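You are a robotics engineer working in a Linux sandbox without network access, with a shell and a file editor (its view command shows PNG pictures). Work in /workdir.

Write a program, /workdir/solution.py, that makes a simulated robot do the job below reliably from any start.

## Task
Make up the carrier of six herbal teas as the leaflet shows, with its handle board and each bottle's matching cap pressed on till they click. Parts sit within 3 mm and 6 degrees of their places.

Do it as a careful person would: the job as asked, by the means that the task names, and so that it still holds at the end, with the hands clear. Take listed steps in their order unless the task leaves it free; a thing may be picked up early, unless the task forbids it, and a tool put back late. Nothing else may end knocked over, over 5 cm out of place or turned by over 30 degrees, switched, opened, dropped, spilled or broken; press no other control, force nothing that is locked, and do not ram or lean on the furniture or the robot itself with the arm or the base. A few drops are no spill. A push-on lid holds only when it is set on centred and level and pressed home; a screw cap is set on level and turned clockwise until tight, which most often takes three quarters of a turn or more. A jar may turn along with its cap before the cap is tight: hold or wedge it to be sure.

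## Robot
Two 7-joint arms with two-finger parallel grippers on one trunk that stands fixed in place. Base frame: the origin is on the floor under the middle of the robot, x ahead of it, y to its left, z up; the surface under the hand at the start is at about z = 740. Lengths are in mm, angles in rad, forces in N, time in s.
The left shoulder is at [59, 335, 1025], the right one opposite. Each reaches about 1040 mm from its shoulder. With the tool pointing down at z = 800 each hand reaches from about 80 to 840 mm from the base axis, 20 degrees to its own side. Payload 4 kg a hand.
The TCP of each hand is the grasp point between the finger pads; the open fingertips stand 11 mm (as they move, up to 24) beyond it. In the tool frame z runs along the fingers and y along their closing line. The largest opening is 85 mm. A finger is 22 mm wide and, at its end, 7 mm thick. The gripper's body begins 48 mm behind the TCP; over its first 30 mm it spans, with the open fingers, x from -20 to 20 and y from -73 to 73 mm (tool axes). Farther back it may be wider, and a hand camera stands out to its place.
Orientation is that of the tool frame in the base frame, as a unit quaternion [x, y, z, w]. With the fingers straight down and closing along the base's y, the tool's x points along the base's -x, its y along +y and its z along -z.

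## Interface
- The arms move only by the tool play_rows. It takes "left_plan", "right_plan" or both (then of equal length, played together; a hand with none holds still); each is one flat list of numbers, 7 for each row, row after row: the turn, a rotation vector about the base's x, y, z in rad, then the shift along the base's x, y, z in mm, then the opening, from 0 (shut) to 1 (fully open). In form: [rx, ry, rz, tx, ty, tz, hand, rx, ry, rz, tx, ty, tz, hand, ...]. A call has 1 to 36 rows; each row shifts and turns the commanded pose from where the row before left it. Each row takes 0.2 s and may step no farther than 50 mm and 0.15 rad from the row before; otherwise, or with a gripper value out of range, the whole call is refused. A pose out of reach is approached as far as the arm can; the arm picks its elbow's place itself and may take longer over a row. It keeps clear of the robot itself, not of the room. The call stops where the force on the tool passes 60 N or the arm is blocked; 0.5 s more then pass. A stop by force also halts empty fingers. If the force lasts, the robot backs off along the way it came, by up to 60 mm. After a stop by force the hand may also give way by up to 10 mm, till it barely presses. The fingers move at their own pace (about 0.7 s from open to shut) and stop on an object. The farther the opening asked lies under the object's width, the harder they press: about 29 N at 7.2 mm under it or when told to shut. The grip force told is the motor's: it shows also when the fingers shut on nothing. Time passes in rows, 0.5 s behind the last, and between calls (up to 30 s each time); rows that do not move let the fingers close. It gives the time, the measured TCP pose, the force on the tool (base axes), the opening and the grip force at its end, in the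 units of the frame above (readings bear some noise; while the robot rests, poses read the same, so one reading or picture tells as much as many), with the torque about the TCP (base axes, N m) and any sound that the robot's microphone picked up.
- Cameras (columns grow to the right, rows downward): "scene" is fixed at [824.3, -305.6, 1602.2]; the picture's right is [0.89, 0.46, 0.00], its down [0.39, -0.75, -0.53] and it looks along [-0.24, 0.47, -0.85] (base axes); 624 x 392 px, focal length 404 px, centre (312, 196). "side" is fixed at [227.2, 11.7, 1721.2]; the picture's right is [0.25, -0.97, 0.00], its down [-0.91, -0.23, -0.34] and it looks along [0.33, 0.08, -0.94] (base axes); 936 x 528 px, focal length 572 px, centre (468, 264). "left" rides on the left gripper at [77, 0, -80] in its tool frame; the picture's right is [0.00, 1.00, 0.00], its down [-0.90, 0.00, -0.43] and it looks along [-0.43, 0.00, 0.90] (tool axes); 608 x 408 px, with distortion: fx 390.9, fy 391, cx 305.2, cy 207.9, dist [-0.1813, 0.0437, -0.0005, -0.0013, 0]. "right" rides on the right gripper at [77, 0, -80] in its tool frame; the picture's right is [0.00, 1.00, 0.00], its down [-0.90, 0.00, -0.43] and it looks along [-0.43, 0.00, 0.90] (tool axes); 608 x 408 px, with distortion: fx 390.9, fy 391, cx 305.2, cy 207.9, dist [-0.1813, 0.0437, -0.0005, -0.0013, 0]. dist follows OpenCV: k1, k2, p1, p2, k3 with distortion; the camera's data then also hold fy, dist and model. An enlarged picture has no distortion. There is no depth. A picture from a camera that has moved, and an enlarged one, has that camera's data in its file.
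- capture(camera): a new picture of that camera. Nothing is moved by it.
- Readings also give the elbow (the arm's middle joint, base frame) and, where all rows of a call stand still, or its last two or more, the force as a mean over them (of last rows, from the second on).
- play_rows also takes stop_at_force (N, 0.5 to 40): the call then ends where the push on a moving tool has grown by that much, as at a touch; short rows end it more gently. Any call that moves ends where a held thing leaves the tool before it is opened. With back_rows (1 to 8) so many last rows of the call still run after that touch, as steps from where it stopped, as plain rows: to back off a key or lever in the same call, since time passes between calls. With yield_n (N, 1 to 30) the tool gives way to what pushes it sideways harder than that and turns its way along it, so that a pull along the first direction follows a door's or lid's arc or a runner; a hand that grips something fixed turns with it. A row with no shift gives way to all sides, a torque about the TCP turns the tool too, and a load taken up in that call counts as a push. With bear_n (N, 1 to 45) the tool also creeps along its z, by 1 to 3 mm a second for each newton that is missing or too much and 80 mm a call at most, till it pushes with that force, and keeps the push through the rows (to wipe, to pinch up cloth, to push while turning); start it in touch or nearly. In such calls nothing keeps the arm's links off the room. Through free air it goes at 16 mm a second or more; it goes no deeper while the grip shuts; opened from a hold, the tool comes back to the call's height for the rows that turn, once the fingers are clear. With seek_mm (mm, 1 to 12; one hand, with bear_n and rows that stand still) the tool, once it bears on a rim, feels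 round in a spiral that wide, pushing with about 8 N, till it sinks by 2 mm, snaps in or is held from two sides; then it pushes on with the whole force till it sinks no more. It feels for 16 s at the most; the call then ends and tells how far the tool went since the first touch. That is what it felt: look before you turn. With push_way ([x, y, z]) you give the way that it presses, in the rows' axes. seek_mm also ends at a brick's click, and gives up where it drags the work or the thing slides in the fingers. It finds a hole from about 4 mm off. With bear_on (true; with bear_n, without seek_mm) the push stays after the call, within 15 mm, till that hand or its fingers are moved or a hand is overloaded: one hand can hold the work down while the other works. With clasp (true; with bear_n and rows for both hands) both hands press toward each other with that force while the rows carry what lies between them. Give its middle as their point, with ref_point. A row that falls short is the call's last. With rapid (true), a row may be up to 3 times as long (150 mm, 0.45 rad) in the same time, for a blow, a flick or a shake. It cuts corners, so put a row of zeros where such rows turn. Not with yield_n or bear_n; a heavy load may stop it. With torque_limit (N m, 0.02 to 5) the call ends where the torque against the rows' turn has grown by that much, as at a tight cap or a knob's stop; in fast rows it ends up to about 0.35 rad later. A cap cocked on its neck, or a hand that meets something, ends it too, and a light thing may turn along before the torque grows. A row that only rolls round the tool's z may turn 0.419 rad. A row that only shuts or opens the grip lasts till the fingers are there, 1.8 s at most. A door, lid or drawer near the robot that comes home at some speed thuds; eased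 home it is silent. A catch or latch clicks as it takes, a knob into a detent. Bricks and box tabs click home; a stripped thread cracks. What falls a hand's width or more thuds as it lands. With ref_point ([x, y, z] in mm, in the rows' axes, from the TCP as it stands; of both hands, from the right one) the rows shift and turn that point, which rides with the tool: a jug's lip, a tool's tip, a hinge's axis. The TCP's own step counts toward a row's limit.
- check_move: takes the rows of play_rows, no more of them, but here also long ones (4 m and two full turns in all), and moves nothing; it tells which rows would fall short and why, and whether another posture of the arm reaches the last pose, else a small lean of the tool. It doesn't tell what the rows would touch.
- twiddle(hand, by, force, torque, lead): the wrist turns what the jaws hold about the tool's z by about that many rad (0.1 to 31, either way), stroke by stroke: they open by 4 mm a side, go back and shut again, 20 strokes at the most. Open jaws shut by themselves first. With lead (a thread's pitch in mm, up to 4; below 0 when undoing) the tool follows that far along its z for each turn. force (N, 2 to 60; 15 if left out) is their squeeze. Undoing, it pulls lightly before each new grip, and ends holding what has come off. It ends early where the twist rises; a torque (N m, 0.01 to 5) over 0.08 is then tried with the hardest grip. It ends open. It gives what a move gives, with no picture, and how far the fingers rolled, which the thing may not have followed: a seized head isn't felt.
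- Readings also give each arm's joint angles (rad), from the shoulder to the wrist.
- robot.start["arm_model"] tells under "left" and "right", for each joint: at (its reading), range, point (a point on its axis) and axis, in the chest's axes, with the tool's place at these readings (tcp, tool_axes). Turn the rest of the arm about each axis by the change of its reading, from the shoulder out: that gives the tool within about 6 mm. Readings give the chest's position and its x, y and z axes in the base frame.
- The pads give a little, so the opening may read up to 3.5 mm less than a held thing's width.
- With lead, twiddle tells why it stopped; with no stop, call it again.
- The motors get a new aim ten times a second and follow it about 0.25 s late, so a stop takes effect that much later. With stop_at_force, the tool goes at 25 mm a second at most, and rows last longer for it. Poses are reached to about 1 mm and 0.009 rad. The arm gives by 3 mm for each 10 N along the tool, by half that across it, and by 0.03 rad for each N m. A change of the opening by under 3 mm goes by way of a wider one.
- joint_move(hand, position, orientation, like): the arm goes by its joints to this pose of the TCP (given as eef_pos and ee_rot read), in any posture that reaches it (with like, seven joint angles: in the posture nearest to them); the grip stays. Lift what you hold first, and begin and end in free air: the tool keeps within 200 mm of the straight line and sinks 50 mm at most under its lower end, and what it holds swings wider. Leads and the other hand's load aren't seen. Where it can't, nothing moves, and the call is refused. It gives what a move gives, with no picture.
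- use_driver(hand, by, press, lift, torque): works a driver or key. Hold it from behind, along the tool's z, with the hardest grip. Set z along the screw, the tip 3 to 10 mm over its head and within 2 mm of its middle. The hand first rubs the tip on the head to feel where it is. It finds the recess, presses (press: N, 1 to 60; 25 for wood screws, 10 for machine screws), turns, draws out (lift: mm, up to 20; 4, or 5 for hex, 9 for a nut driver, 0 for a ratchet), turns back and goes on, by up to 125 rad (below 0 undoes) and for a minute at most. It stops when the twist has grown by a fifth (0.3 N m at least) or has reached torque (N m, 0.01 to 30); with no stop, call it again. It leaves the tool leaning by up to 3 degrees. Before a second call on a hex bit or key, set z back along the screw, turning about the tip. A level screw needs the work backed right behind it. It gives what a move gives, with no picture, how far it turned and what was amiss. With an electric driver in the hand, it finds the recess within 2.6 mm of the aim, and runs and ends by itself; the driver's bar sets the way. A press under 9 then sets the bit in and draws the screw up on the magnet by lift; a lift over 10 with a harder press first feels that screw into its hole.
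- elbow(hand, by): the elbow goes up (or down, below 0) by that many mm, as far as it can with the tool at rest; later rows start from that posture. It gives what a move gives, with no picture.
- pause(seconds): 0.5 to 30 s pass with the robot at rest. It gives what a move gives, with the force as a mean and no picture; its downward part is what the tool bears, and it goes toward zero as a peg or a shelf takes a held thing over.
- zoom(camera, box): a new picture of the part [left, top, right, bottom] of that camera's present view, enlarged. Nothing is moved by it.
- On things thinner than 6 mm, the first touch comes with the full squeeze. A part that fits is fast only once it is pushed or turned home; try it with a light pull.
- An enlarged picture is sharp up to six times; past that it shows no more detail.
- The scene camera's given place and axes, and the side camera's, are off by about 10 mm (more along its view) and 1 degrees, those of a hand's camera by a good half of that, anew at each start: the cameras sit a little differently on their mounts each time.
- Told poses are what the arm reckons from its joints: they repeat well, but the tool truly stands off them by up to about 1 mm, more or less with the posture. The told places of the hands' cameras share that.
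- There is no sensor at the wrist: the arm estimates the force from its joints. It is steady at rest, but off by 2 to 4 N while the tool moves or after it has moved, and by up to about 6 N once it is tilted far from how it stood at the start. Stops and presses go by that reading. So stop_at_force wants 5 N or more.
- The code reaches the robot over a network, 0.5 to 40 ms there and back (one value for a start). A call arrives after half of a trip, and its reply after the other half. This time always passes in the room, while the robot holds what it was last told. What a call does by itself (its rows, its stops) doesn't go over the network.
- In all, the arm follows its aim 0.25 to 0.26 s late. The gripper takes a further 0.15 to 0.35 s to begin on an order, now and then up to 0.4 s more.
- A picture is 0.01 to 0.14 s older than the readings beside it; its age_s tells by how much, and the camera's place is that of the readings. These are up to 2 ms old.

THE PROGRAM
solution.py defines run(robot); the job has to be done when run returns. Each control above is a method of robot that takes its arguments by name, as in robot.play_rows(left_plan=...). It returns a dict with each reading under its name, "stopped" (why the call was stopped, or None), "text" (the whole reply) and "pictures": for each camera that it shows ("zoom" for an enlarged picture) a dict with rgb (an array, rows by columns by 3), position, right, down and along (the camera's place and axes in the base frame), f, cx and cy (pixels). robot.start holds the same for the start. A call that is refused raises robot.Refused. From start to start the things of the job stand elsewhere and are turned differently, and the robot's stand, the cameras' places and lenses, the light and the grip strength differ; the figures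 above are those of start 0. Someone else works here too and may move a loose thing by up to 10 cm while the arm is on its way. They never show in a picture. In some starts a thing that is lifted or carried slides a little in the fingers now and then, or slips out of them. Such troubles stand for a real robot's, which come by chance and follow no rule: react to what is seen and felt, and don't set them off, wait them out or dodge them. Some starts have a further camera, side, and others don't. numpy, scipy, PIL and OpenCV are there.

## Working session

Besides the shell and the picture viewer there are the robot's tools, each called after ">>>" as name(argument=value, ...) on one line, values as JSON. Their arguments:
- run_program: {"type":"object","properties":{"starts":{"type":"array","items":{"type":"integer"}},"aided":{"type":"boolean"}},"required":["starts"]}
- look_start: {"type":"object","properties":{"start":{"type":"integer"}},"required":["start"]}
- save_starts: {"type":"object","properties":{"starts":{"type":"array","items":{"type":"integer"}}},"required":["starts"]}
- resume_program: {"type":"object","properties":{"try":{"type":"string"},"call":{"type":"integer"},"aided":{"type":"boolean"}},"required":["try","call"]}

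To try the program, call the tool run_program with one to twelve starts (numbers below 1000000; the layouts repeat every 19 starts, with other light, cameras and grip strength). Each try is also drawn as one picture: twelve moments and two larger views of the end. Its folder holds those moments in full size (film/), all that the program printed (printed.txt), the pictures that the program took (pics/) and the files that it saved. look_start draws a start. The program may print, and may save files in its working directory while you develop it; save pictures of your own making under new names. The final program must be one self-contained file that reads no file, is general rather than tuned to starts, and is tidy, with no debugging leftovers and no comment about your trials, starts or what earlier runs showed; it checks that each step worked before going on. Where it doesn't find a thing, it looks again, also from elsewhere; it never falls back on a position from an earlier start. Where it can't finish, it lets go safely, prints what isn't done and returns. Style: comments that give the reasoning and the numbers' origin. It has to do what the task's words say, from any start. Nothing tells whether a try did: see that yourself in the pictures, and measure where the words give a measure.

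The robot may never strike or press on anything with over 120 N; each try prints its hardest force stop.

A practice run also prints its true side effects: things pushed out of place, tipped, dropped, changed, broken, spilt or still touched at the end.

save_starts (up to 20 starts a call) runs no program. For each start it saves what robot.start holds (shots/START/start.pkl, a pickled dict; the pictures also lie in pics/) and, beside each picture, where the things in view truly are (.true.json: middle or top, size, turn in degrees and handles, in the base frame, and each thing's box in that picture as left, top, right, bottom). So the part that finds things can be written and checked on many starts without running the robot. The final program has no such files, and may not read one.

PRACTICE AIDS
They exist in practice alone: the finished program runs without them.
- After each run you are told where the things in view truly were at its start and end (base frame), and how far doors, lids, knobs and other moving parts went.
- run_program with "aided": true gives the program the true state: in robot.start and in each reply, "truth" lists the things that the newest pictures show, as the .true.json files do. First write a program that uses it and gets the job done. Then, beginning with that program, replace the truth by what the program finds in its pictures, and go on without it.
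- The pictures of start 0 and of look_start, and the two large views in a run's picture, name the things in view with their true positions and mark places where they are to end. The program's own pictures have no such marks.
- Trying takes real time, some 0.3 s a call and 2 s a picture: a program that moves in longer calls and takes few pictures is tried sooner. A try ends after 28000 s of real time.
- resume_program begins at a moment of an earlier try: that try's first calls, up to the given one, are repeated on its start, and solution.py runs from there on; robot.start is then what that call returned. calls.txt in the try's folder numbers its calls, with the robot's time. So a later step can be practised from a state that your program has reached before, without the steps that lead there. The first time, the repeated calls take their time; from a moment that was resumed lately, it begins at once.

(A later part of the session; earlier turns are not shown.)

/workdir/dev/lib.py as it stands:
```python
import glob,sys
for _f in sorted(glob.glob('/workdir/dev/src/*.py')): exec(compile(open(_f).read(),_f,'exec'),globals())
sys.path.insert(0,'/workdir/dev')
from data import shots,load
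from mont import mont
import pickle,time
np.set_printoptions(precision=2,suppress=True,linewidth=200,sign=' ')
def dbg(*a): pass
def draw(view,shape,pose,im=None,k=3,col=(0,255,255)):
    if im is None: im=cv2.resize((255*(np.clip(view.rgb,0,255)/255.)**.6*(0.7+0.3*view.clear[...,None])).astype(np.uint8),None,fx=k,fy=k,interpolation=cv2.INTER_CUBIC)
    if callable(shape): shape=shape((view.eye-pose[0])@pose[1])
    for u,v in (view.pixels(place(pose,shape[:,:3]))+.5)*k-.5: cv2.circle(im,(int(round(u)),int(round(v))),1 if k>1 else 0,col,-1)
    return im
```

```bash
cd /workdir && cat dev/src/70_job.py; cat dev/recorder.py dev/res.py
```

```text
# ---------------------------------------------------------------- the job

# How far above its seat a part's foot meets the first thing that it could catch on.
ENTRY = {'divider': 54.0, 'handle': 66.0, 'bottle': 66.0, 'cap': 10.5}
# Where a part is tried if it catches: a board has only 1 mm of play along its length.
MISSES = (0, 0), (-1.3, 0), (1.3, 0), (0, 0), (-2.6, 0), (2.6, 0), (0, 1.5), (0, -1.5)
SLIDE = 12.0        # how far a part may have slid down in the fingers unseen
ATTEMPTS = 12       # at one step


class Job(Rescuer):
    """Takes the parts that stand ready and puts them in their seats."""

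    def spot(self, hand, thing):
        """Looks at a loose part from close by; it must be about where it was."""
        views = [hand.look()]
        for bottle in find_bottles(views, thing.pose[0], 140, 0.75):
            if self.outside(bottle) and min(apart(bottle.pose, t.pose) for t in self.things()) > 15:
                raise Setback('a bottle has been moved')
        turns = (0.06, 0.02) if thing.kind in OUTLINE else 0
        pose, agree = thing.fitted(views, lattice((9, 1), (9, 1), 0, 0, 0, turns))
        dbg('spot', thing, pose[0], pose[0] - thing.pose[0], '%.2f' % agree)
        if agree < 0.5 or thing.kind == 'cap' and hollow(views, pose):
            raise Setback(f'the {thing} is not as it was', thing.pose[0])
        thing.pose = pose

    def settle(self, hand, thing, reach):
        """A last look at a part between or just under the fingers."""
        view = hand.look()
        ways = lattice((1.5 if thing.kind in OUTLINE else reach, 0.75), (reach, 0.75), 0, 0, 0, 0)
        pose, agree = thing.fitted([view], ways, 0.7)
        dbg('settle', thing, pose[0] - thing.pose[0], '%.2f' % agree)
        if agree < 0.45:
            raise Setback(f'the {thing} has been moved', thing.pose[0])
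        thing.pose = pose
        return view

    def sight_carrier(self, hand, view):
        """Finds the carrier's rim again, less what the load and the parts in it hide."""
        view, before = view.without(hand.load.hulls()), self.carrier.pose

        def tried(pose):
            self.move_carrier(pose)
            hidden = [hull for t in self.placed + self.loose for hull in t.hulls(TABLE + HEIGHT['carrier'] + 13)]
            return self.carrier.fitted([view.without(hidden)], lattice((6, 1), (6, 1), 0, 0, 0, (0.03, 0.015)))

        pose, agree = tried(before)
        if agree < 0.7:
            yaws = heading(before[1][:, 0]) + np.arange(-45, 46, 1.5)
            for _, elsewhere in search([view], RIM, WOOD, TABLE, before[0], 120, yaws, 2):
                found = tried(elsewhere)
                if found[1] > max(0.7, agree + 0.2):
                    pose, agree = found
        dbg('carrier', pose[0], '%.2f' % heading(pose[1][:, 0]), pose[0] - before[0], '%.2f' % agree)
        self.move_carrier(pose if agree > 0.45 else before)
        if agree <= 0.45:
            raise Setback('the carrier is not where it was')

    def sight_load(self, hand, view, hold):
        """Where a bottle or cap is seen in the tool frame. Between the pads
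        it can only slide along them and swing about the closing line."""
        load = hand.load
        pivot = np.array([0, 0, HEIGHT[load.kind] - 6]), np.eye(3)

        def edges(eye):
            return load.edges(eye + pivot[0]) - np.r_[pivot[0], 0, 0, 0]

        pose = join(join(view.tool, hold), pivot)
        slack = (3, 0.5, 3, 0.005, 0.08, 0.005)
        best = fit([view], edges, load.mix, pose, slack, 1.5)
        if best[1] < 0.7:
            pose = nudge(view, edges, load.mix, pose, lattice((8, 1), 0, (12, 1), 0, (0.36, 0.04), 0))
            again = fit([view], edges, load.mix, pose, slack, 1.5)
            best = again if again[1] > best[1] + 0.15 else best
        return join(undo(view.tool), join(best[0], undo(pivot))), best[1]

    def check_load(self, hand, view):
        """Follows a slide in the fingers. The change since the grip is used, so that what the
        fit always gets wrong drops out; a pixel or so comes with the changing light. A board
        is seen edge-on and shows too little: there the touch tells."""
        load, (hold, first) = hand.load, hand.first
        if load.kind not in OUTLINE:
            seen, agree = self.sight_load(hand, view, first)
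            then, now = join(view.tool, first), join(view.tool, seen)
            shape = load.edges(place(undo(then), view.eye))
            uv, left = view.across(place(then, shape[:, :3]), shape[:, 3:] @ then[1].T)
            moved = (np.abs(((view.pixels(place(now, shape[:, :3])) - uv) * left).sum(1)) * view.sees(uv)).max()
            slid = moved > 1.5 and agree > 0.4 and now[0][2] < then[0][2] + 2       # nothing slides upward
            hand.hold = join(join(seen, undo(first)), hold) if slid else hold
            dbg('load', load, '%.2f moved %.1f' % (agree, moved), place(undo(hold), hand.hold[0]), np.degrees(rotvec(hold[1].T @ hand.hold[1])), 'SLIDE' if slid else 'slide?' if moved > 1.5 else '')
        load.pose = join(view.tool, hand.hold)

    def take(self, hand, kind, colour, goal):
        """Grips the loose part of that sort that suits the goal best."""
        plans = [(self.choose(hand, t, goal), t) for t in self.loose if (t.kind, t.colour) == (kind, colour)]
        if not plans:
            raise Setback(f'no {Thing(kind, goal, colour)} stands ready')
        plan, thing = min(plans, key=lambda found: found[0][0])
        if plan[0] == np.inf:
            self.awkward += [thing] * 2
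            raise Setback(f'there is no room to grip the {thing}')
        _, grip, thing.pose, turned = plan
        dbg('take', thing, thing.pose[0], 'cost %.1f yaw %.0f put %.0f tilt %.0f' % (plan[0], heading(thing.pose[1][:, 0]), heading(turned[1][:, 0]), np.degrees(angle(grip[1][:, 2], -UP))))
        self.awkward.append(thing)
        self.travel(hand, hand.within_reach(raised(join(thing.pose, grip), 60)), OPENING[kind][0], above=True)
        self.spot(hand, thing)
        hand.go(raised(join(thing.pose, grip), 28))
        self.settle(hand, thing, 6)
        hand.go(raised(join(thing.pose, grip), 22))
        if hand.feel(8, (22, 4)):
            raise Setback(f'the fingers touched something on the way to the {thing}', thing.pose[0])
        hand.grip(0)
        if abs(hand.opening - WIDTH[kind]) > 3.8:
            raise Setback(f'the fingers missed the {thing}', thing.pose[0])
        view = self.settle(hand, thing, 8)
        self.awkward.remove(thing)
        self.loose.remove(thing)
        thing.turn = goal[1].T @ turned[1]
        hand.load, hand.hold, hand.width, hand.source = thing, join(undo(view.tool), thing.pose), WIDTH[kind], None
        hand.first = hand.hold, None if kind in OUTLINE else self.sight_load(hand, view, hand.hold)[0]

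    def target(self, hand, seat):
        """Looks at the load and at where it is to go; gives that pose."""
        view = hand.look()
        self.check_load(hand, view)
        self.sight_carrier(hand, view)
        goal = self.goal(seat)
        return goal[0], goal[1] @ hand.load.turn

    def mouth(self, hand, goal):
        """The cap's seat on the bottle as it really stands: it has 2 mm of play in its cell."""
        bottle = min((t for t in self.placed if t.kind == 'bottle'), key=lambda t: apart(t.pose, goal))
        view = hand.look()
        self.check_load(hand, view)
        hidden = [hull for t in self.placed if t.kind == 'handle' for hull in t.hulls(bottle.pose[0][2] + 140)]
        pose, agree = bottle.fitted([view.without(hand.load.hulls() + hidden)], lattice((5, 0.5), (5, 0.5), 0, 0, 0, 0))
        dbg('mouth', pose[0], pose[0] - bottle.pose[0], '%.2f' % agree)
        if agree < 0.5:
            raise Setback(f'the mouth of the {bottle} was not made out')
        bottle.pose, bottle.seat = pose, join(undo(self.carrier.pose), pose)
        return place(pose, (0, 0, 113.5)), goal[1]

    def lower(self, hand, goal):
        """Lowers the load from just over its entry by touch; True if it is home. The stop
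        comes a quarter second late, so the rows are short where a touch is likely."""
        kind = hand.load.kind

        def short():
            return (join(hand.pose, hand.hold)[0] - goal[0])[2]

        hand.clicked = False
        legs = [(30, 1.0)] if kind == 'cap' else [(25.5, 1.5), (ENTRY[kind] - 25, 4), (21, 1.5)]
        hand.feel(7, *legs)
        dbg('lowered %.1f' % short(), hand.clicked, (hand.stopped or '')[:50])
        # A snap takes some force, and a divider may drag in its grooves.
        stiff = {'cap': short() < 7, 'handle': short() < SLIDE + 6, 'divider': 2 < short() < ENTRY[kind] - 15}
        if stiff.get(kind) and not hand.clicked:
            hand.feel(22, (max(short(), 0) + 10, 1.0))
            dbg('pressed %.1f' % short(), hand.clicked, (hand.stopped or '')[:50])
        home = hand.clicked if kind in ('cap', 'handle') else short() < SLIDE
        hand.play([(np.zeros(3), max(0.0, (hand.pose[0] - hand.aim[0])[2]) * UP)])      # take the push off
        return home

    def seat(self, thing, goal):
        thing.pose, thing.seat = goal, join(undo(self.carrier.pose), goal)
        self.placed.append(thing)

    def put(self, hand, seat):
        """Brings the load to its seat, lets go and looks whether it is there."""
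        load, kind = hand.load, hand.load.kind
        # A bottle comes down 10 mm off the handle; a cap waits over the handle, where
        # the camera sees the mouth past it.
        aside = {'bottle': (10 * np.sign(seat[0]), 0, 0), 'cap': (-35, 0, 44)}.get(kind, (0, 0, 0))
        over = ENTRY[kind] + (8 if kind == 'cap' else SLIDE)

        def waiting(goal):
            pose = goal[0] + self.carrier.pose[1] @ aside + (ENTRY[kind] + 18) * UP, goal[1]
            return hand.within_reach(hand.carrying(pose))

        goal = self.goal(seat)
        # The handle and the leaning hand would hide the carrier, so that look is from short of it.
        self.travel(hand, waiting((goal[0] - [0, 110 * (kind == 'handle'), 0], goal[1] @ load.turn)), above=True)
        for _ in range(3):
            before = self.carrier.pose
            goal = self.target(hand, seat)
            self.travel(hand, waiting(goal), above=True)
            if apart(before, self.carrier.pose) < 15:
                break
        for miss in MISSES:
            if kind == 'cap':
                goal = self.mouth(hand, goal)
                hand.go(hand.carrying(raised(goal, ENTRY[kind] + 60)), pace=20)
            else:
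                hand.go(waiting(goal), pace=20)
                goal = self.target(hand, seat)
            aim = place(goal, (*miss, 0)), goal[1]
            hand.go(hand.carrying(raised(aim, over)), pace=15)
            if self.lower(hand, goal):
                break
            hand.go(hand.carrying(raised(aim, ENTRY[kind] + (60 if kind == 'cap' else 16))), waiting(goal), pace=10)
        else:
            raise Setback(f'the {load} does not go in')
        hand.load = None
        self.seat(load, goal)
        hand.grip(OPENING[kind][1])
        hand.go(raised(hand.aim, 20), raised(hand.aim, 68), pace=20)
        pose, agree = load.fitted([hand.look()], lattice((4, 0.5), (4, 0.5), 0, 0, 0, 0))
        dbg('placed', load, pose[0] - goal[0], '%.2f' % agree)
        if not hand.clicked and (agree < 0.45 or np.linalg.norm(pose[0] - goal[0]) > 5):
            self.placed.remove(load)
            raise Setback(f'the {load} does not sit right', goal[0])

    def step(self, kind, colour, seat):
        left, right, goal = self.left, self.right, self.goal(seat)
        hand = self.user(kind)
        if kind == 'divider' and not right.load and any(t.kind == 'handle' for t in self.loose):
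            # The handle stands too close beside the last divider: the right hand holds it
            # out of the way, toward the robot and just over the caps.
            if min([self.choose(left, t, goal)[0] for t in self.loose if t.kind == kind], default=0) > 12:
                self.park(left)
                self.take(right, 'handle', None, self.goal(STEPS[2][2]))
                self.travel(right, (right.aim[0] + (-120, -85, 28), right.aim[1]))
        if kind == 'handle':
            self.park(left)
        if not hand.load:
            self.take(hand, kind, colour, goal)
        self.put(hand, seat)
        if kind == 'handle':
            self.park(right)

    def clear_hands(self):
        """Draws both hands back from what they touch, sets down what they hold and parks them."""
        hands = sorted((self.left, self.right), key=lambda hand: hand.load is not None)
        for hand in hands:
            if not hand.load:
                hand.grip(min(WIDE, max(hand.ask, hand.opening + 15)))
                hand.go(hand.within_reach(backed(hand.aim, 30)), pace=15)
        for hand in hands:
            if hand.load:
                self.lay_back(hand) if hand.source else self.set_down(hand)
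            self.park(hand)

    def recover(self, near):
        """After a setback: looks at everything anew, and stands up one part that is missing.
        A part that twice could not be taken where it stands is moved to where there is
        room. True if there was nothing more to do."""
        wanted = STEPS[len(self.placed):]
        self.clear_hands()
        self.survey(wanted)
        for thing in list(self.loose):
            if sum(apart(thing.pose, t.pose) < 12 for t in self.awkward) > 1:
                self.awkward = [t for t in self.awkward if apart(thing.pose, t.pose) >= 12]
                self.loose.remove(thing)
                near = thing.pose[0]
        # After two tries a part waits till it is needed; by then there is more room round it.
        sorts = self.missing(wanted[:1]) + [sort for sort in self.missing(wanted) if self.sought[sort] < 2]
        self.fallen = [t for t in self.fallen if (t.kind, t.colour) in set(self.missing(wanted)) - set(sorts[:1])]
        if sorts:
            self.sought[sorts[0]] += 1
            thing, cloud = self.seek(*sorts[0], near)
            goal = self.goal(wanted[0][2])
            if (sorts[0] == wanted[0][:2] and thing.kind in ('divider', 'bottle') and
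                    np.linalg.norm(thing.pose[0] - goal[0]) < 4 and angle(thing.pose[1][:, 2], UP) < 0.08):
                self.seat(thing, goal)      # it has fallen into its seat
            elif (thing.kind in OUTLINE and abs(thing.pose[0][2] - TABLE - 9) < 13 and angle(thing.pose[1][:, 2], UP) < 0.04
                  and self.outside(thing) and self.sought[sorts[0]] < 2 and self.handy(thing)):
                self.loose.append(Thing(thing.kind, at(*thing.pose[0], heading(thing.pose[1][:, 0]))))
            else:
                self.fallen.append(thing)
                self.rescue(thing, cloud)
        return not sorts

    def confirm(self):
        """The placed parts that a last look from above shows where they belong; a bottle is under its cap."""
        x, y, _ = self.carrier.pose[0]
        views = [self.look_from(self.left, x + dx, y, 1120, tilt) for dx, tilt in ((-50, 15), (0, 25), (50, 30))]
        self.park(self.left)
        for thing in self.placed:
            if thing.kind in ('cap', 'handle'):
                pose, agree = max((thing.fitted([view], lattice((6, 1), (6, 1), 0, 0, 0, 0)) for view in views),
                                  key=lambda found: found[1])
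                dbg('final', thing, pose[0] - thing.pose[0], '%.2f' % agree)
                if agree < 0.45:
                    print(f'Not confirmed: the {thing} is not seen in its place')

    def begin(self):
        views = [] if self.left.posture else [self.unfold(hand) for hand in (self.right, self.left)][1]
        self.survey(STEPS, views)
        self.dot = self.find_dot()

    def work(self):
        attempts, near, upset = collections.Counter(), None, False
        while len(self.placed) < len(STEPS) and attempts[len(self.placed)] < ATTEMPTS:
            try:
                if not self.dot:
                    self.begin()
                elif upset:
                    attempts[len(self.placed)] += 0.5
                    upset = not self.recover(near)
                else:
                    self.step(*STEPS[len(self.placed)])
            except (Setback, self.robot.Refused) as setback:
                print('Setback:', str(setback)[:75])
                attempts[len(self.placed)] += 1
                near, upset = near if getattr(setback, 'place', None) is None else setback.place, True
        for ending in [self.clear_hands] * 2 * upset + [self.confirm] * bool(self.placed):
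            try:
                ending()
            except (Setback, self.robot.Refused) as setback:
                print('Setback:', str(setback)[:75])
        left = collections.Counter(str(Thing(kind, None, colour)) for kind, colour, _ in STEPS[len(self.placed):])
        print('Not done: ' + ', '.join(f'{count} {name}' for name, count in left.items()) if left else 'Done')


def run(robot):
    Job(robot).work()


# ---- development only: records every call
import cv2 as _cv, pickle as _pk, builtins as _bi, traceback as _tb
_LOG = open('log.txt', 'w')
class _Rec:
    def __init__(s, robot):
        s._r = robot; s.Refused = robot.Refused; s.start = robot.start; s.f = open('rec.pkl', 'wb'); s.n = 0; s._dump('start', {}, robot.start)
    def _dump(s, name, k, r):
        q = dict(r)
        if 'pictures' in q: q['pictures'] = {c: {a: (b if a != 'rgb' else _cv.imencode('.png', b)[1].tobytes()) for a, b in p.items()} for c, p in r['pictures'].items()}
        _pk.dump((s.n, name, k, q), s.f); s.f.flush()
    def __getattr__(s, name):
        def call(**k):
            s.n += 1
            try: r = getattr(s._r, name)(**k)
            except s.Refused as e:
                s._dump(name, k, {'refused': str(e)}); raise
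            s._dump(name, k, r); return r
        return call
_run = run
_REC = None
def dbg(*a): _bi.print(f'[{_REC.n if _REC else 0}]', *a, file=_LOG, flush=True)
def print(*a):
    dbg('PRINT', *a)
    if a[0] != 'Setback:': _bi.print(*a)
def run(robot):
    global _REC
    np.set_printoptions(precision=2, suppress=True, linewidth=200)
    _REC = _Rec(robot)
    try: _run(_REC)
    except Exception:
        dbg(_tb.format_exc()); raise
import sys,re
for d in sys.argv[1:]:
    print('==',d)
    for l in open(d+'/log.txt'):
        w=l.split()
        if len(w)<2 or not l.startswith('['): continue
        k=w[1]
        if k=='survey': l=w[0]+' missing '+l.split('missing')[1]
        if k.isupper() or k in('seek','close_on','felt','review','set_down','stood','pressed') or k=='survey' and '[]' not in l or 'SLIDE' in l or k=='lowered' and not -3.5<float(w[2])<4 or k in('spot','settle','mouth','placed','carrier','final') and float(w[-1])<0.6:
            print(' ',re.sub(r'\[ ','[',re.sub(r'\s+',' ',re.sub(r'(\.\d)\d(?=[ \]].*\])',r'\1',l))).split(' stopped in')[0][:130])
```

>>> run_program(starts=[39,40,43,44], aided=true)

```text
start 39: the program ran to its end; ended at 2176 s after 1368 calls; force stops 0; side effects: none; picture: runs/015_start39/film.png
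truly, at the start (base frame, mm): wooden bottle carrier middle [700.0, 107.0, 771.0], turned -82.0 degrees; short divider middle [749.0, -35.0, 777.0], turned 0.0 degrees; short divider middle [749.0, -75.0, 777.0], turned 0.0 degrees; yellow tea bottle middle [548.0, 185.0, 802.0], turned -64.0 degrees; yellow tea bottle middle [721.0, 387.0, 802.0], turned 47.0 degrees; red tea bottle middle [752.0, 296.0, 802.0], turned 30.0 degrees; red tea bottle middle [617.0, 420.0, 802.0], turned 1.0 degrees; green tea bottle middle [665.0, 280.0, 802.0], turned 4.0 degrees; green tea bottle middle [461.0, 270.0, 802.0], turned -7.0 degrees; handle board middle [749.0, -115.0, 829.0], turned 0.0 degrees; yellow bottle cap middle [577.0, 47.0, 747.0], turned 78.0 degrees; yellow bottle cap middle [503.0, -189.0, 747.0], turned 97.0 degrees; red bottle cap middle [526.0, -113.0, 747.0], turned 79.0 degrees; red bottle cap middle [404.0, 81.0, 747.0], turned 116.0 degrees; green bottle cap middle [666.0, -164.0, 747.0], turned 61.0 degrees; green bottle cap middle [492.0, -13.0, 747.0], turned 80.0 degrees
truly, at the end (base frame, mm): wooden bottle carrier middle [700.0, 107.0, 771.0], turned -82.0 degrees; short divider middle [696.0, 136.0, 781.0], turned -172.0 degrees; short divider middle [704.0, 77.0, 781.0], turned 8.0 degrees; yellow tea bottle middle [662.0, 162.0, 810.0], turned -56.0 degrees; yellow tea bottle middle [721.0, 171.0, 810.0], turned 62.0 degrees; red tea bottle middle [730.0, 111.0, 810.0], turned 37.0 degrees; red tea bottle middle [671.0, 102.0, 810.0], turned -28.0 degrees; green tea bottle middle [679.0, 44.0, 810.0], turned 8.0 degrees; green tea bottle middle [737.0, 52.0, 810.0], turned -7.0 degrees; handle board middle [700.0, 107.0, 833.0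], turned 97.0 degrees; yellow bottle cap middle [577.0, 47.0, 747.0], turned 78.0 degrees; yellow bottle cap middle [503.0, -189.0, 747.0], turned 97.0 degrees; red bottle cap middle [526.0, -113.0, 747.0], turned 79.0 degrees; red bottle cap middle [404.0, 81.0, 747.0], turned 116.0 degrees; green bottle cap middle [666.0, -164.0, 747.0], turned 61.0 degrees; green bottle cap middle [492.0, -13.0, 747.0], turned 80.0 degrees
Not done: 1 green bottle, 2 yellow cap, 2 red cap, 2 green cap

start 40: the program ran to its end; ended at 1103 s after 671 calls; force stops 0; side effects: none; picture: runs/015_start40/film.png
truly, at the start (base frame, mm): wooden bottle carrier middle [650.0, 115.0, 771.0], turned -83.0 degrees; short divider middle [749.0, -35.0, 777.0], turned 0.0 degrees; short divider middle [749.0, -75.0, 777.0], turned 0.0 degrees; yellow tea bottle middle [483.0, 255.0, 802.0], turned -5.0 degrees; yellow tea bottle middle [751.0, 410.0, 802.0], turned 55.0 degrees; red tea bottle middle [721.0, 323.0, 802.0], turned 9.0 degrees; red tea bottle middle [643.0, 386.0, 802.0], turned 6.0 degrees; green tea bottle middle [554.0, 278.0, 802.0], turned -5.0 degrees; green tea bottle middle [476.0, 331.0, 802.0], turned 0.0 degrees; handle board middle [749.0, -115.0, 829.0], turned 0.0 degrees; yellow bottle cap middle [600.0, -34.0, 747.0], turned 95.0 degrees; yellow bottle cap middle [435.0, -178.0, 747.0], turned 66.0 degrees; red bottle cap middle [410.0, -11.0, 747.0], turned 74.0 degrees; red bottle cap middle [505.0, 44.0, 747.0], turned 58.0 degrees; green bottle cap middle [552.0, -186.0, 747.0], turned 98.0 degrees; green bottle cap middle [474.0, -36.0, 747.0], turned 102.0 degrees
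truly, at the end (base frame, mm): wooden bottle carrier middle [650.0, 115.0, 771.0], turned -83.0 degrees; short divider middle [759.0, 5.0, 745.0], turned 31.0 degrees; short divider middle [646.0, 146.0, 781.0], turned 7.0 degrees; yellow tea bottle middle [483.0, 255.0, 802.0], turned -5.0 degrees; yellow tea bottle middle [751.0, 410.0, 802.0], turned 55.0 degrees; red tea bottle middle [721.0, 323.0, 802.0], turned 9.0 degrees; red tea bottle middle [643.0, 386.0, 802.0], turned 6.0 degrees; green tea bottle middle [554.0, 278.0, 802.0], turned -5.0 degrees; green tea bottle middle [476.0, 331.0, 802.0], turned 0.0 degrees; handle board middle [629.0, -185.0, 825.0], turned -45.0 degrees; yellow bottle cap middle [600.0, -34.0, 747.0], turned 95.0 degrees; yellow bottle cap middle [435.0, -178.0, 747.0], turned 66.0 degrees; red bottle cap middle [410.0, -11.0, 747.0], turned 74.0 degrees; red bottle cap middle [505.0, 44.0, 747.0], turned 58.0 degrees; green bottle cap middle [552.0, -186.0, 747.0], turned 98.0 degrees; green bottle cap middle [474.0, -36.0, 747.0], turned 102.0 degrees
Not done: 1 divider, 1 handle, 2 yellow bottle, 2 red bottle, 2 green bottle, 2 yellow cap, 2 red cap, 2 green cap

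start 43: the program ran to its end; ended at 988 s after 617 calls; force stops 0; side effects: none; picture: runs/015_start43/film.png
truly, at the start (base frame, mm): wooden bottle carrier middle [609.0, 115.0, 771.0], turned -101.0 degrees; short divider middle [749.0, -35.0, 777.0], turned 0.0 degrees; short divider middle [749.0, -75.0, 777.0], turned 0.0 degrees; yellow tea bottle middle [432.0, 223.0, 802.0], turned -28.0 degrees; yellow tea bottle middle [793.0, 385.0, 802.0], turned 47.0 degrees; red tea bottle middle [743.0, 226.0, 802.0], turned 40.0 degrees; red tea bottle middle [636.0, 423.0, 802.0], turned 20.0 degrees; green tea bottle middle [611.0, 275.0, 802.0], turned -21.0 degrees; green tea bottle middle [500.0, 324.0, 802.0], turned -30.0 degrees; handle board middle [749.0, -115.0, 829.0], turned 0.0 degrees; yellow bottle cap middle [483.0, 61.0, 747.0], turned 99.0 degrees; yellow bottle cap middle [449.0, -103.0, 747.0], turned 62.0 degrees; red bottle cap middle [599.0, -43.0, 747.0], turned 103.0 degrees; red bottle cap middle [448.0, -14.0, 747.0], turned 101.0 degrees; green bottle cap middle [515.0, -44.0, 747.0], turned 106.0 degrees; green bottle cap middle [608.0, -136.0, 747.0], turned 119.0 degrees
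truly, at the end (base frame, mm): wooden bottle carrier middle [609.0, 115.0, 771.0], turned -101.0 degrees; short divider middle [615.0, 144.0, 781.0], turned -11.0 degrees; short divider middle [604.0, 86.0, 781.0], turned 169.0 degrees; yellow tea bottle middle [591.0, 178.0, 810.0], turned -134.0 degrees; yellow tea bottle middle [650.0, 167.0, 810.0], turned 45.0 degrees; red tea bottle middle [639.0, 109.0, 810.0], turned 29.0 degrees; red tea bottle middle [580.0, 120.0, 810.0], turned -28.0 degrees; green tea bottle middle [570.0, 61.0, 810.0], turned -24.0 degrees; green tea bottle middle [628.0, 51.0, 810.0], turned -41.0 degrees; handle board middle [609.0, 115.0, 833.0], turned 80.0 degrees; yellow bottle cap middle [591.0, 178.0, 868.0], turned 138.0 degrees; yellow bottle cap middle [650.0, 167.0, 868.0], turned 62.0 degrees; red bottle cap middle [580.0, 120.0, 868.0], turned 55.0 degrees; red bottle cap middle [639.0, 109.0, 868.0], turned 91.0 degrees; green bottle cap middle [570.0, 61.0, 868.0], turned 103.0 degrees; green bottle cap middle [628.0, 51.0, 868.0], turned 108.0 degrees
Done

start 44: the program ran to its end; ended at 1305 s after 848 calls; force stops 0; side effects: sk cage was pushed out of place; picture: runs/015_start44/film.png
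truly, at the start (base frame, mm): wooden bottle carrier middle [685.0, 117.0, 771.0], turned -98.0 degrees; short divider middle [749.0, -35.0, 777.0], turned 0.0 degrees; short divider middle [749.0, -75.0, 777.0], turned 0.0 degrees; yellow tea bottle middle [452.0, 229.0, 802.0], turned -73.0 degrees; yellow tea bottle middle [725.0, 406.0, 802.0], turned 51.0 degrees; red tea bottle middle [723.0, 288.0, 802.0], turned 39.0 degrees; red tea bottle middle [629.0, 420.0, 802.0], turned 48.0 degrees; green tea bottle middle [550.0, 247.0, 802.0], turned -16.0 degrees; green tea bottle middle [470.0, 361.0, 802.0], turned -40.0 degrees; handle board middle [749.0, -115.0, 829.0], turned 0.0 degrees; yellow bottle cap middle [647.0, -39.0, 747.0], turned 97.0 degrees; yellow bottle cap middle [420.0, -42.0, 747.0], turned 111.0 degrees; red bottle cap middle [517.0, -115.0, 747.0], turned 74.0 degrees; red bottle cap middle [547.0, 25.0, 747.0], turned 89.0 degrees; green bottle cap middle [688.0, -196.0, 747.0], turned 95.0 degrees; green bottle cap middle [613.0, -144.0, 747.0], turned 126.0 degrees
truly, at the end (base frame, mm): wooden bottle carrier middle [685.0, 117.0, 771.0], turned -98.0 degrees; short divider middle [689.0, 147.0, 781.0], turned -8.0 degrees; short divider middle [681.0, 87.0, 781.0], turned -8.0 degrees; yellow tea bottle middle [452.0, 229.0, 802.0], turned -73.0 degrees; yellow tea bottle middle [725.0, 406.0, 802.0], turned 51.0 degrees; red tea bottle middle [723.0, 288.0, 802.0], turned 39.0 degrees; red tea bottle middle [629.0, 420.0, 802.0], turned 48.0 degrees; green tea bottle middle [550.0, 247.0, 802.0], turned -16.0 degrees; green tea bottle middle [470.0, 361.0, 802.0], turned -40.0 degrees; handle board middle [653.0, -234.0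, 757.0], turned -5.0 degrees; yellow bottle cap middle [647.0, -39.0, 747.0], turned 97.0 degrees; yellow bottle cap middle [420.0, -42.0, 747.0], turned 111.0 degrees; red bottle cap middle [517.0, -115.0, 747.0], turned 74.0 degrees; red bottle cap middle [547.0, 25.0, 747.0], turned 89.0 degrees; green bottle cap middle [688.0, -196.0, 748.0], turned 95.0 degrees; green bottle cap middle [614.0, -127.0, 747.0], turned 121.0 degrees
Not done: 1 handle, 2 yellow bottle, 2 red bottle, 2 green bottle, 2 yellow cap, 2 red cap, 2 green cap
```

```bash
cd /workdir && python dev/res.py runs/015_start39 runs/015_start40 | cut -c1-150
```

```text
== runs/015_start39
  [0] TODO {0, 8, 11, 13} 
  [29] DROP divider 8 15 [695.6 121.5 901.12] 
  [29] PRINT Setback: the divider has slipped out 
  [47] missing [('divider', None)] 
  [59] missing [('divider', None)] 
  [70] seek divider [695.6 121.5] 0.7 [718.9 67.7 781.81] 
  [70] FOUND divider 0.7 [718.9 67.7 781.81] tilt 90 
  [70] RESCUE left [-44. 0. 33.] 66 tilt 8 handover 
  [73] close_on divider [0.2 -0.2 -0.82] 0.68 
  [75] felt False -6.1 
  [83] review divider 0.8 [-1.5 -0.0 2.8 ] [-0.1 0.7 0.19] 
  [85] close_on divider [-1.4 1.3 -1.08] 0.87 
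  [87] felt False -2.3 
  [93] set_down divider [480. -80. 740.] 29.999999999999996 
  [96] stood -1.8 
  [281] load green bottle 0.9 moved 2.7 [0.7 -0.1 -3.2] [-0.0 -0.8 0. ] SLIDE 
  [300] DROP green bottle 1 8 [667.7 41.9 1010.08] 
  [300] PRINT Setback: the green bottle has slipped out 
  [319] missing [('bottle', 'green')] 
  [331] missing [('bottle', 'green')] 
  [343] seek bottle [667.7 41.97] 0.00 
  [355] seek bottle (730, -70) 0.00 
  [367] seek bottle (650, 120) 0.00 
  [379] seek bottle (560, -90) 0.00 
  [391] seek bottle (680, -240) 0.00 
  [402] seek bottle (690, 310) 0.00 
  [413] seek bottle (500, 280) 0.00 
  [424] seek bottle (470, 60) 0.00 
  [435] seek bottle (500, -300) 0.00 
  [435] PRINT Setback: no green bottle was found 
  [453] missing [('bottle', 'green')] 
  [466] missing [('bottle', 'green')] 
  [477] seek bottle [667.7 41.97] 0.00 
  [488] seek bottle (730, -70) 0.00 
  [499] seek bottle (650, 120) 0.00 
  [510] seek bottle (560, -90) 0.00 
  [521] seek bottle (680, -240) 0.00 
  [532] seek bottle (690, 310) 0.00 
  [543] seek bottle (500, 280) 0.00 
  [554] seek bottle (470, 60) 0.00 
  [565] seek bottle (500, -300) 0.00 
  [565] PRINT Setback: no green bottle was found 
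  [583] missing [('bottle', 'green')] 
  [598] missing [('bottle', 'green')] 
  [609] seek bottle [667.7 41.97] 0.00 
  [620] seek bottle (730, -70) 0.00 
  [631] seek bottle (650, 120) 0.00 
  [642] seek bottle (560, -90) 0.00 
  [653] seek bottle (680, -240) 0.00 
  [665] seek bottle (690, 310) 0.00 
  [676] seek bottle (500, 280) 0.00 
  [687] seek bottle (470, 60) 0.00 
  [698] seek bottle (500, -300) 0.00 
  [698] PRINT Setback: no green bottle was found 
  [717] missing [('bottle', 'green')] 
  [729] missing [('bottle', 'green')] 
  [740] seek bottle [667.7 41.97] 0.00 
  [751] seek bottle (730, -70) 0.00 
  [762] seek bottle (650, 120) 0.00 
  [773] seek bottle (560, -90) 0.00 
  [784] seek bottle (680, -240) 0.00 
  [795] seek bottle (690, 310) 0.00 
  [806] seek bottle (500, 280) 0.00 
  [817] seek bottle (470, 60) 0.00 
  [828] seek bottle (500, -300) 0.00 
  [828] PRINT Setback: no green bottle was found 
  [846] missing [('bottle', 'green')] 
  [859] missing [('bottle', 'green')] 
  [870] seek bottle [667.7 41.97] 0.00 
  [881] seek bottle (730, -70) 0.00 
  [892] seek bottle (650, 120) 0.00 
  [903] seek bottle (560, -90) 0.00 
  [914] seek bottle (680, -240) 0.00 
  [925] seek bottle (690, 310) 0.00 
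  [936] seek bottle (500, 280) 0.00 
  [947] seek bottle (470, 60) 0.00 
  [958] seek bottle (500, -300) 0.00 
  [958] PRINT Setback: no green bottle was found 
  [976] missing [('bottle', 'green')] 
  [990] missing [('bottle', 'green')] 
  [1001] seek bottle [667.7 41.97] 0.00 
  [1012] seek bottle (730, -70) 0.00 
  [1023] seek bottle (650, 120) 0.00 
  [1034] seek bottle (560, -90) 0.00 
  [1045] seek bottle (680, -240) 0.00 
  [1056] seek bottle (690, 310) 0.00 
  [1067] seek bottle (500, 280) 0.00 
  [1078] seek bottle (470, 60) 0.00 
  [1089] seek bottle (500, -300) 0.00 
  [1089] PRINT Setback: no green bottle was found 
  [1108] missing [('bottle', 'green')] 
  [1120] missing [('bottle', 'green')] 
  [1131] seek bottle [667.7 41.97] 0.00 
  [1142] seek bottle (730, -70) 0.00 
  [1153] seek bottle (650, 120) 0.00 
  [1164] seek bottle (560, -90) 0.00 
  [1175] seek bottle (680, -240) 0.00 
  [1186] seek bottle (690, 310) 0.00 
  [1197] seek bottle (500, 280) 0.1 [450.7 16.0 769.29] 
  [1208] seek bottle (470, 60) 0.00 
  [1219] seek bottle (500, -300) 0.3 [693.4 63. 814.56] 
  [1219] PRINT Setback: no green bottle was found 
  [1237] missing [('bottle', 'green')] 
  [1250] missing [('bottle', 'green')] 
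  [1261] seek bottle [667.7 41.97] 0.00 
  [1272] seek bottle (730, -70) 0.00 
  [1283] seek bottle (650, 120) 0.00 
  [1294] seek bottle (560, -90) 0.00 
  [1305] seek bottle (680, -240) 0.00 
  [1316] seek bottle (690, 310) 0.00 
  [1327] seek bottle (500, 280) 0.00 
  [1338] seek bottle (470, 60) 0.00 
  [1349] seek bottle (500, -300) 0.00 
  [1349] PRINT Setback: no green bottle was found 
  [1368] PRINT Not done: 1 green bottle, 2 yellow cap, 2 red cap, 2 green cap 
== runs/015_start40
  [0] TODO {0, 1, 12, 5} 
  [31] DROP divider 9 16 [648.3 131.8 900.56] 
  [31] PRINT Setback: the divider has slipped out 
  [50] missing [('divider', None)] 
  [62] missing [('divider', None)] 
  [73] seek divider [648.3 131.8 ] 0.8 [758.5 4.9 745.82] 
  [84] FOUND divider 0.9 [758.5 4.8 745.51] tilt 93 
  [84] PRINT Setback: the divider cannot be gripped as it lies 
  [102] missing [('divider', None)] 
  [117] missing [('divider', None)] 
  [128] seek divider [758.5 4.8] 0.9 [758.4 5.2 746.93] 
  [128] FOUND divider 0.9 [758.4 5.2 746.93] tilt 98 
  [128] PRINT Setback: the divider cannot be gripped as it lies 
  [147] missing [('divider', None)] 
  [162] missing [('divider', None)] 
  [165] spot handle [750.1 -114.8 744.6] [1.0 -0.2 0.27] 0.58 
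  [182] PRINT Setback: the divider has slipped out 
  [185] set_down handle [630. -185. 740.] -45.00000000000001 
  [189] stood 0.9 
  [206] missing [('divider', None), ('divider', None)] 
  [220] missing [('divider', None), ('divider', None)] 
  [231] seek divider [724.9 -35.5] 0.8 [737.0 -40.6 760.46] 
  [231] FOUND divider 0.8 [737.0 -40.6 760.46] tilt 89 
  [231] RESCUE right [22. 0. 33.] 66 tilt 12 handover 
  [234] close_on divider [1.1 -1. 0.61] 0.95 
  [236] felt False -5.2 
  [244] review divider 0.8 [-2.2 0.3 0.8] [-0.4 1.3 0.19] 
  [246] close_on divider [0.5 0.1 -0.3 ] 0.74 
  [248] felt False -2.8 
  [254] set_down divider [420. 55. 740.] 29.999999999999996 
  [257] stood 0.2 
  [280] missing [('divider', None)] 
  [292] missing [('divider', None)] 
  [313] PRINT Setback: no divider stands ready 
  [331] missing [('divider', None)] 
  [343] missing [('divider', None)] 
  [354] seek divider [724.9 -35.5] 0.9 [758.3 5.2 745.91] 
  [354] FOUND divider 0.9 [758.3 5.2 745.91] tilt 97 
  [354] PRINT Setback: the divider cannot be gripped as it lies 
  [372] missing [('divider', None)] 
  [385] missing [('divider', None)] 
  [396] seek divider [758.3 5.2] 0.9 [758.3 5.2 747.34] 
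  [396] FOUND divider 0.9 [758.3 5.2 747.34] tilt 98 
  [396] PRINT Setback: the divider cannot be gripped as it lies 
  [414] missing [('divider', None)] 
  [427] missing [('divider', None)] 
  [438] seek divider [758.3 5.2] 0.9 [758.3 5.1 746.37] 
  [438] FOUND divider 0.9 [758.3 5.1 746.37] tilt 96 
  [438] PRINT Setback: the divider cannot be gripped as it lies 
  [456] missing [('divider', None)] 
  [469] missing [('divider', None)] 
  [480] seek divider [758.3 5.1] 0.9 [758.3 5.2 746.14] 
  [480] FOUND divider 0.9 [758.3 5.2 746.14] tilt 97 
  [480] PRINT Setback: the divider cannot be gripped as it lies 
  [498] missing [('divider', None)] 
  [511] missing [('divider', None)] 
  [522] seek divider [758.3 5.2] 0.8 [758.4 5.4 747.11] 
  [522] FOUND divider 0.8 [758.4 5.4 747.11] tilt 98 
  [522] PRINT Setback: the divider cannot be gripped as it lies 
  [540] missing [('divider', None)] 
  [554] missing [('divider', None)] 
  [565] seek divider [758.4 5.4] 0.9 [758.2 5.3 745.78] 
  [565] FOUND divider 0.9 [758.2 5.3 745.78] tilt 96 
  [565] PRINT Setback: the divider cannot be gripped as it lies 
  [583] missing [('divider', None)] 
  [597] missing [('divider', None)] 
  [608] seek divider [758.2 5.3] 0.9 [758.3 5.3 746.88] 
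  [608] FOUND divider 0.9 [758.3 5.3 746.88] tilt 97 
  [608] PRINT Setback: the divider cannot be gripped as it lies 
  [627] missing [('divider', None)] 
  [641] missing [('divider', None)] 
  [652] seek divider [758.3 5.3] 0.9 [758.2 5.4 746.22] 
  [652] FOUND divider 0.9 [758.2 5.4 746.22] tilt 97 
  [652] PRINT Setback: the divider cannot be gripped as it lies 
  [671] PRINT Not done: 1 divider, 1 handle, 2 yellow bottle, 2 red bottle, 2 green bottle, 2 yellow cap, 2 red cap, 2 green cap 
```

```bash
cd /workdir && sed -i 's/^        if k.isupper/        if k=="seek" and w[-1]=="0.00": continue\n        if k.isupper/' dev/res.py && python dev/res.py runs/015_start43 runs/015_start44 | cut -c1-130 | awk '!/missing/ || !s[$3$4$5]++' | head -90; cat dev/pics.py dev/off.py | head -70
```

```text
== runs/015_start43
  [0] TODO {1, 3, 13, 9} 
  [62] DROP divider 6 13 [680.4 -4.3 899.74] 
  [62] PRINT Setback: the divider has slipped out 
  [65] set_down handle [615. -200. 740.] -29.999999999999996 
  [69] stood -1.0 
  [86] missing [('divider', None)] 
  [110] seek divider [680.4 -4.3] 0.7 [746.7 4.0 755.32] 
  [110] FOUND divider 0.7 [746.7 4.0 755.32] tilt 108 
  [110] RESCUE left [0. 0. 33.] 66 tilt 20 handover 
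  [113] close_on divider [-0.1 0.3 -0.8 ] 0.90 
  [115] felt False -2.0 
  [123] review divider 0.9 [0. 0. 0.] [-0. 0. -0.] 
  [125] close_on divider [0.4 -0.7 0.33] 0.72 
  [127] felt False -1.4 
  [133] set_down divider [420. -185. 740.] -75.0 
  [138] stood 1.9 
  [201] lowered 7.9 False
  [202] pressed 6.4 True
  [216] DROP yellow bottle 8 15 [473.1 211.6 1069.45] 
  [216] PRINT Setback: the yellow bottle has slipped out 
  [235] missing [('bottle', 'yellow')] 
  [261] seek bottle [473.1 211.6] 0.6 [512.2 269.8 765.47] 
  [272] FOUND yellow bottle 0.6 [512.2 269.9 765.35] tilt 90 
  [272] RESCUE left [0. 0. 25.] 50.6 tilt 16 handover 
  [275] close_on yellow bottle [0.0 -0.7 3.54] 0.81 
  [277] felt False -5.1 
  [285] review yellow bottle 0.7 [0. 0. 0.] [0. 0. 0.] 
  [287] close_on yellow bottle [0.1 -3.1 -1.33] 0.52 
  [289] felt False -1.4 
  [295] set_down yellow bottle [525. -125. 740.] -15.000000000000002 
  [298] stood 3.9 
  [451] DROP yellow cap 10 17 [499.6 -14.5 958.97] 
  [451] PRINT Setback: the yellow cap has slipped out 
  [554] DROP green cap 8 15 [601.2 -95.3 959.84] 
  [554] PRINT Setback: the green cap has slipped out 
  [617] PRINT Done 
== runs/015_start44
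  [0] TODO {2, 4, 13, 14} 
  [50] DROP handle 7 13 [620.5 -198.5 942.15] 
  [50] PRINT Setback: the handle has slipped out 
  [68] missing [('handle', None), ('cap', 'green')] 
  [93] seek handle [620.5 -198.5 ] 0.6 [652. -233.4 757.72] 
  [93] FOUND handle 0.6 [652. -233.4 757.72] tilt 90 
  [93] RESCUE right [22. 0. 160.5] 19 tilt 1 handover 
  [96] close_on handle [1.5 0.0 -0.02] 0.76 
  [98] felt True 18.7 
  [98] PRINT Setback: the fingers touched something on the way to the handle 
  [140] seek handle [653.5 -233.4] 0.6 [651.9 -233.5 757.62] 
  [140] FOUND handle 0.6 [651.9 -233.5 757.62] tilt 90 
  [140] RESCUE right [-22. 0. 160.5] 19 tilt 1 handover 
  [143] close_on handle [1.2 0.3 0.09] 0.70 
  [145] felt True 18.8 
  [145] PRINT Setback: the fingers touched something on the way to the handle 
  [190] seek cap [653.1 -233.1] 0.6 [798.6 -305.0 748.14] 
  [201] FOUND green cap 0.6 [798.4 -303.3 750.73] tilt 6 
  [201] RESCUE right [0. 0. 7.25] 38 tilt 14 
  [204] close_on green cap [1.3 -1.0 -3.82] 0.52 
  [206] felt False -4.2 
  [209] set_down green cap [510. -200. 740.] -119.99999999999999 
  [213] stood 0.8 
  [261] seek cap [653.1 -233.1] 0.5 [506.6 -199.3 746. ] 
  [294] seek cap (650, 120) 0.5 [509.5 -195.4 754.17] 
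  [316] seek cap (560, -90) 0.5 [508.0 -198.3 750.35] 
  [371] seek cap (470, 60) 0.5 [507.5 -199.4 747.69] 
  [382] FOUND green cap 0.6 [509.7 -197.8 742.51] tilt 7 
  [382] RESCUE right [0. 0. 7.25] 38 tilt 29 
  [385] close_on green cap [-0.9 2.7 1.13] 0.37 
  [387] felt False -3.3 
  [390] set_down green cap [465. -170. 740.] -150.0 
  [392] PRINT Setback: the arm fell short 
  [395] set_down green cap [465. -170. 740.] 180.0 
  [396] PRINT Setback: the arm fell short 
  [399] set_down green cap [465. -170. 740.] -29.999999999999996 
  [401] PRINT Setback: the arm fell short 
  [404] set_down green cap [450. -170. 740.] 0.0 
  [408] stood -2.5 
  [425] missing [('handle', None)] 
  [458] PRINT Setback: no handle stands ready 
  [500] seek handle [653.1 -233.1] 0.5 [651.6 -233.5 757.82] 
  [500] FOUND handle 0.5 [651.6 -233.5 757.82] tilt 90 
  [500] RESCUE right [22. 0. 160.5] 19 tilt 1 handover 
  [503] close_on handle [1.6 -0.3 -0.25] 0.69 
  [505] felt True 19.1 
  [505] PRINT Setback: the fingers touched something on the way to the handle 
  [548] seek handle [653.2 -233.8] 0.5 [652.0 -233.8 757.35] 
  [548] FOUND handle 0.5 [652.0 -233.8 757.35] tilt 90 
  [548] RESCUE right [-22. 0. 160.5] 19 tilt 1 handover 
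  [551] close_on handle [1.4 0.4 0.31] 0.71 
  [553] felt True 18.4 
from lib import *
S={s['n'] or s['cam']:s for s in shots(sys.argv[1])};ns=[n for n in eval(sys.argv[2]) if n in S]
mont([(255*(S[n]['pic']['rgb']/255.)**.7).astype(np.uint8) for n in ns],'/workdir/v/m.png',int(sys.argv[3]) if len(sys.argv)>3 else 3,float(sys.argv[4]) if len(sys.argv)>4 else 1,ns)
from lib import *
class Fake:
    def __init__(s,start): s.start=start
def views(d,only=None):
    """all hand-camera views of a run by call number, with .truth/.w/.cam attached"""
    S=shots(d);start=load(d)[0][3];out={}
    for cam in('left','right'):
        V=[s for s in S if s['cam']==cam and not s['zoom']];h=Hand(Fake(start),cam)
        h.calibrate([s['pic'] for s in V[:3]])
        for s in V:
            if only and s['n'] not in only: continue
            h.opening=s['w'];v=h.view(s['pic']);v.truth,v.w,v.cam=s['truth'],s['w'],cam;out[s['n'] or cam]=v
    return out,S[0]['truth']
```

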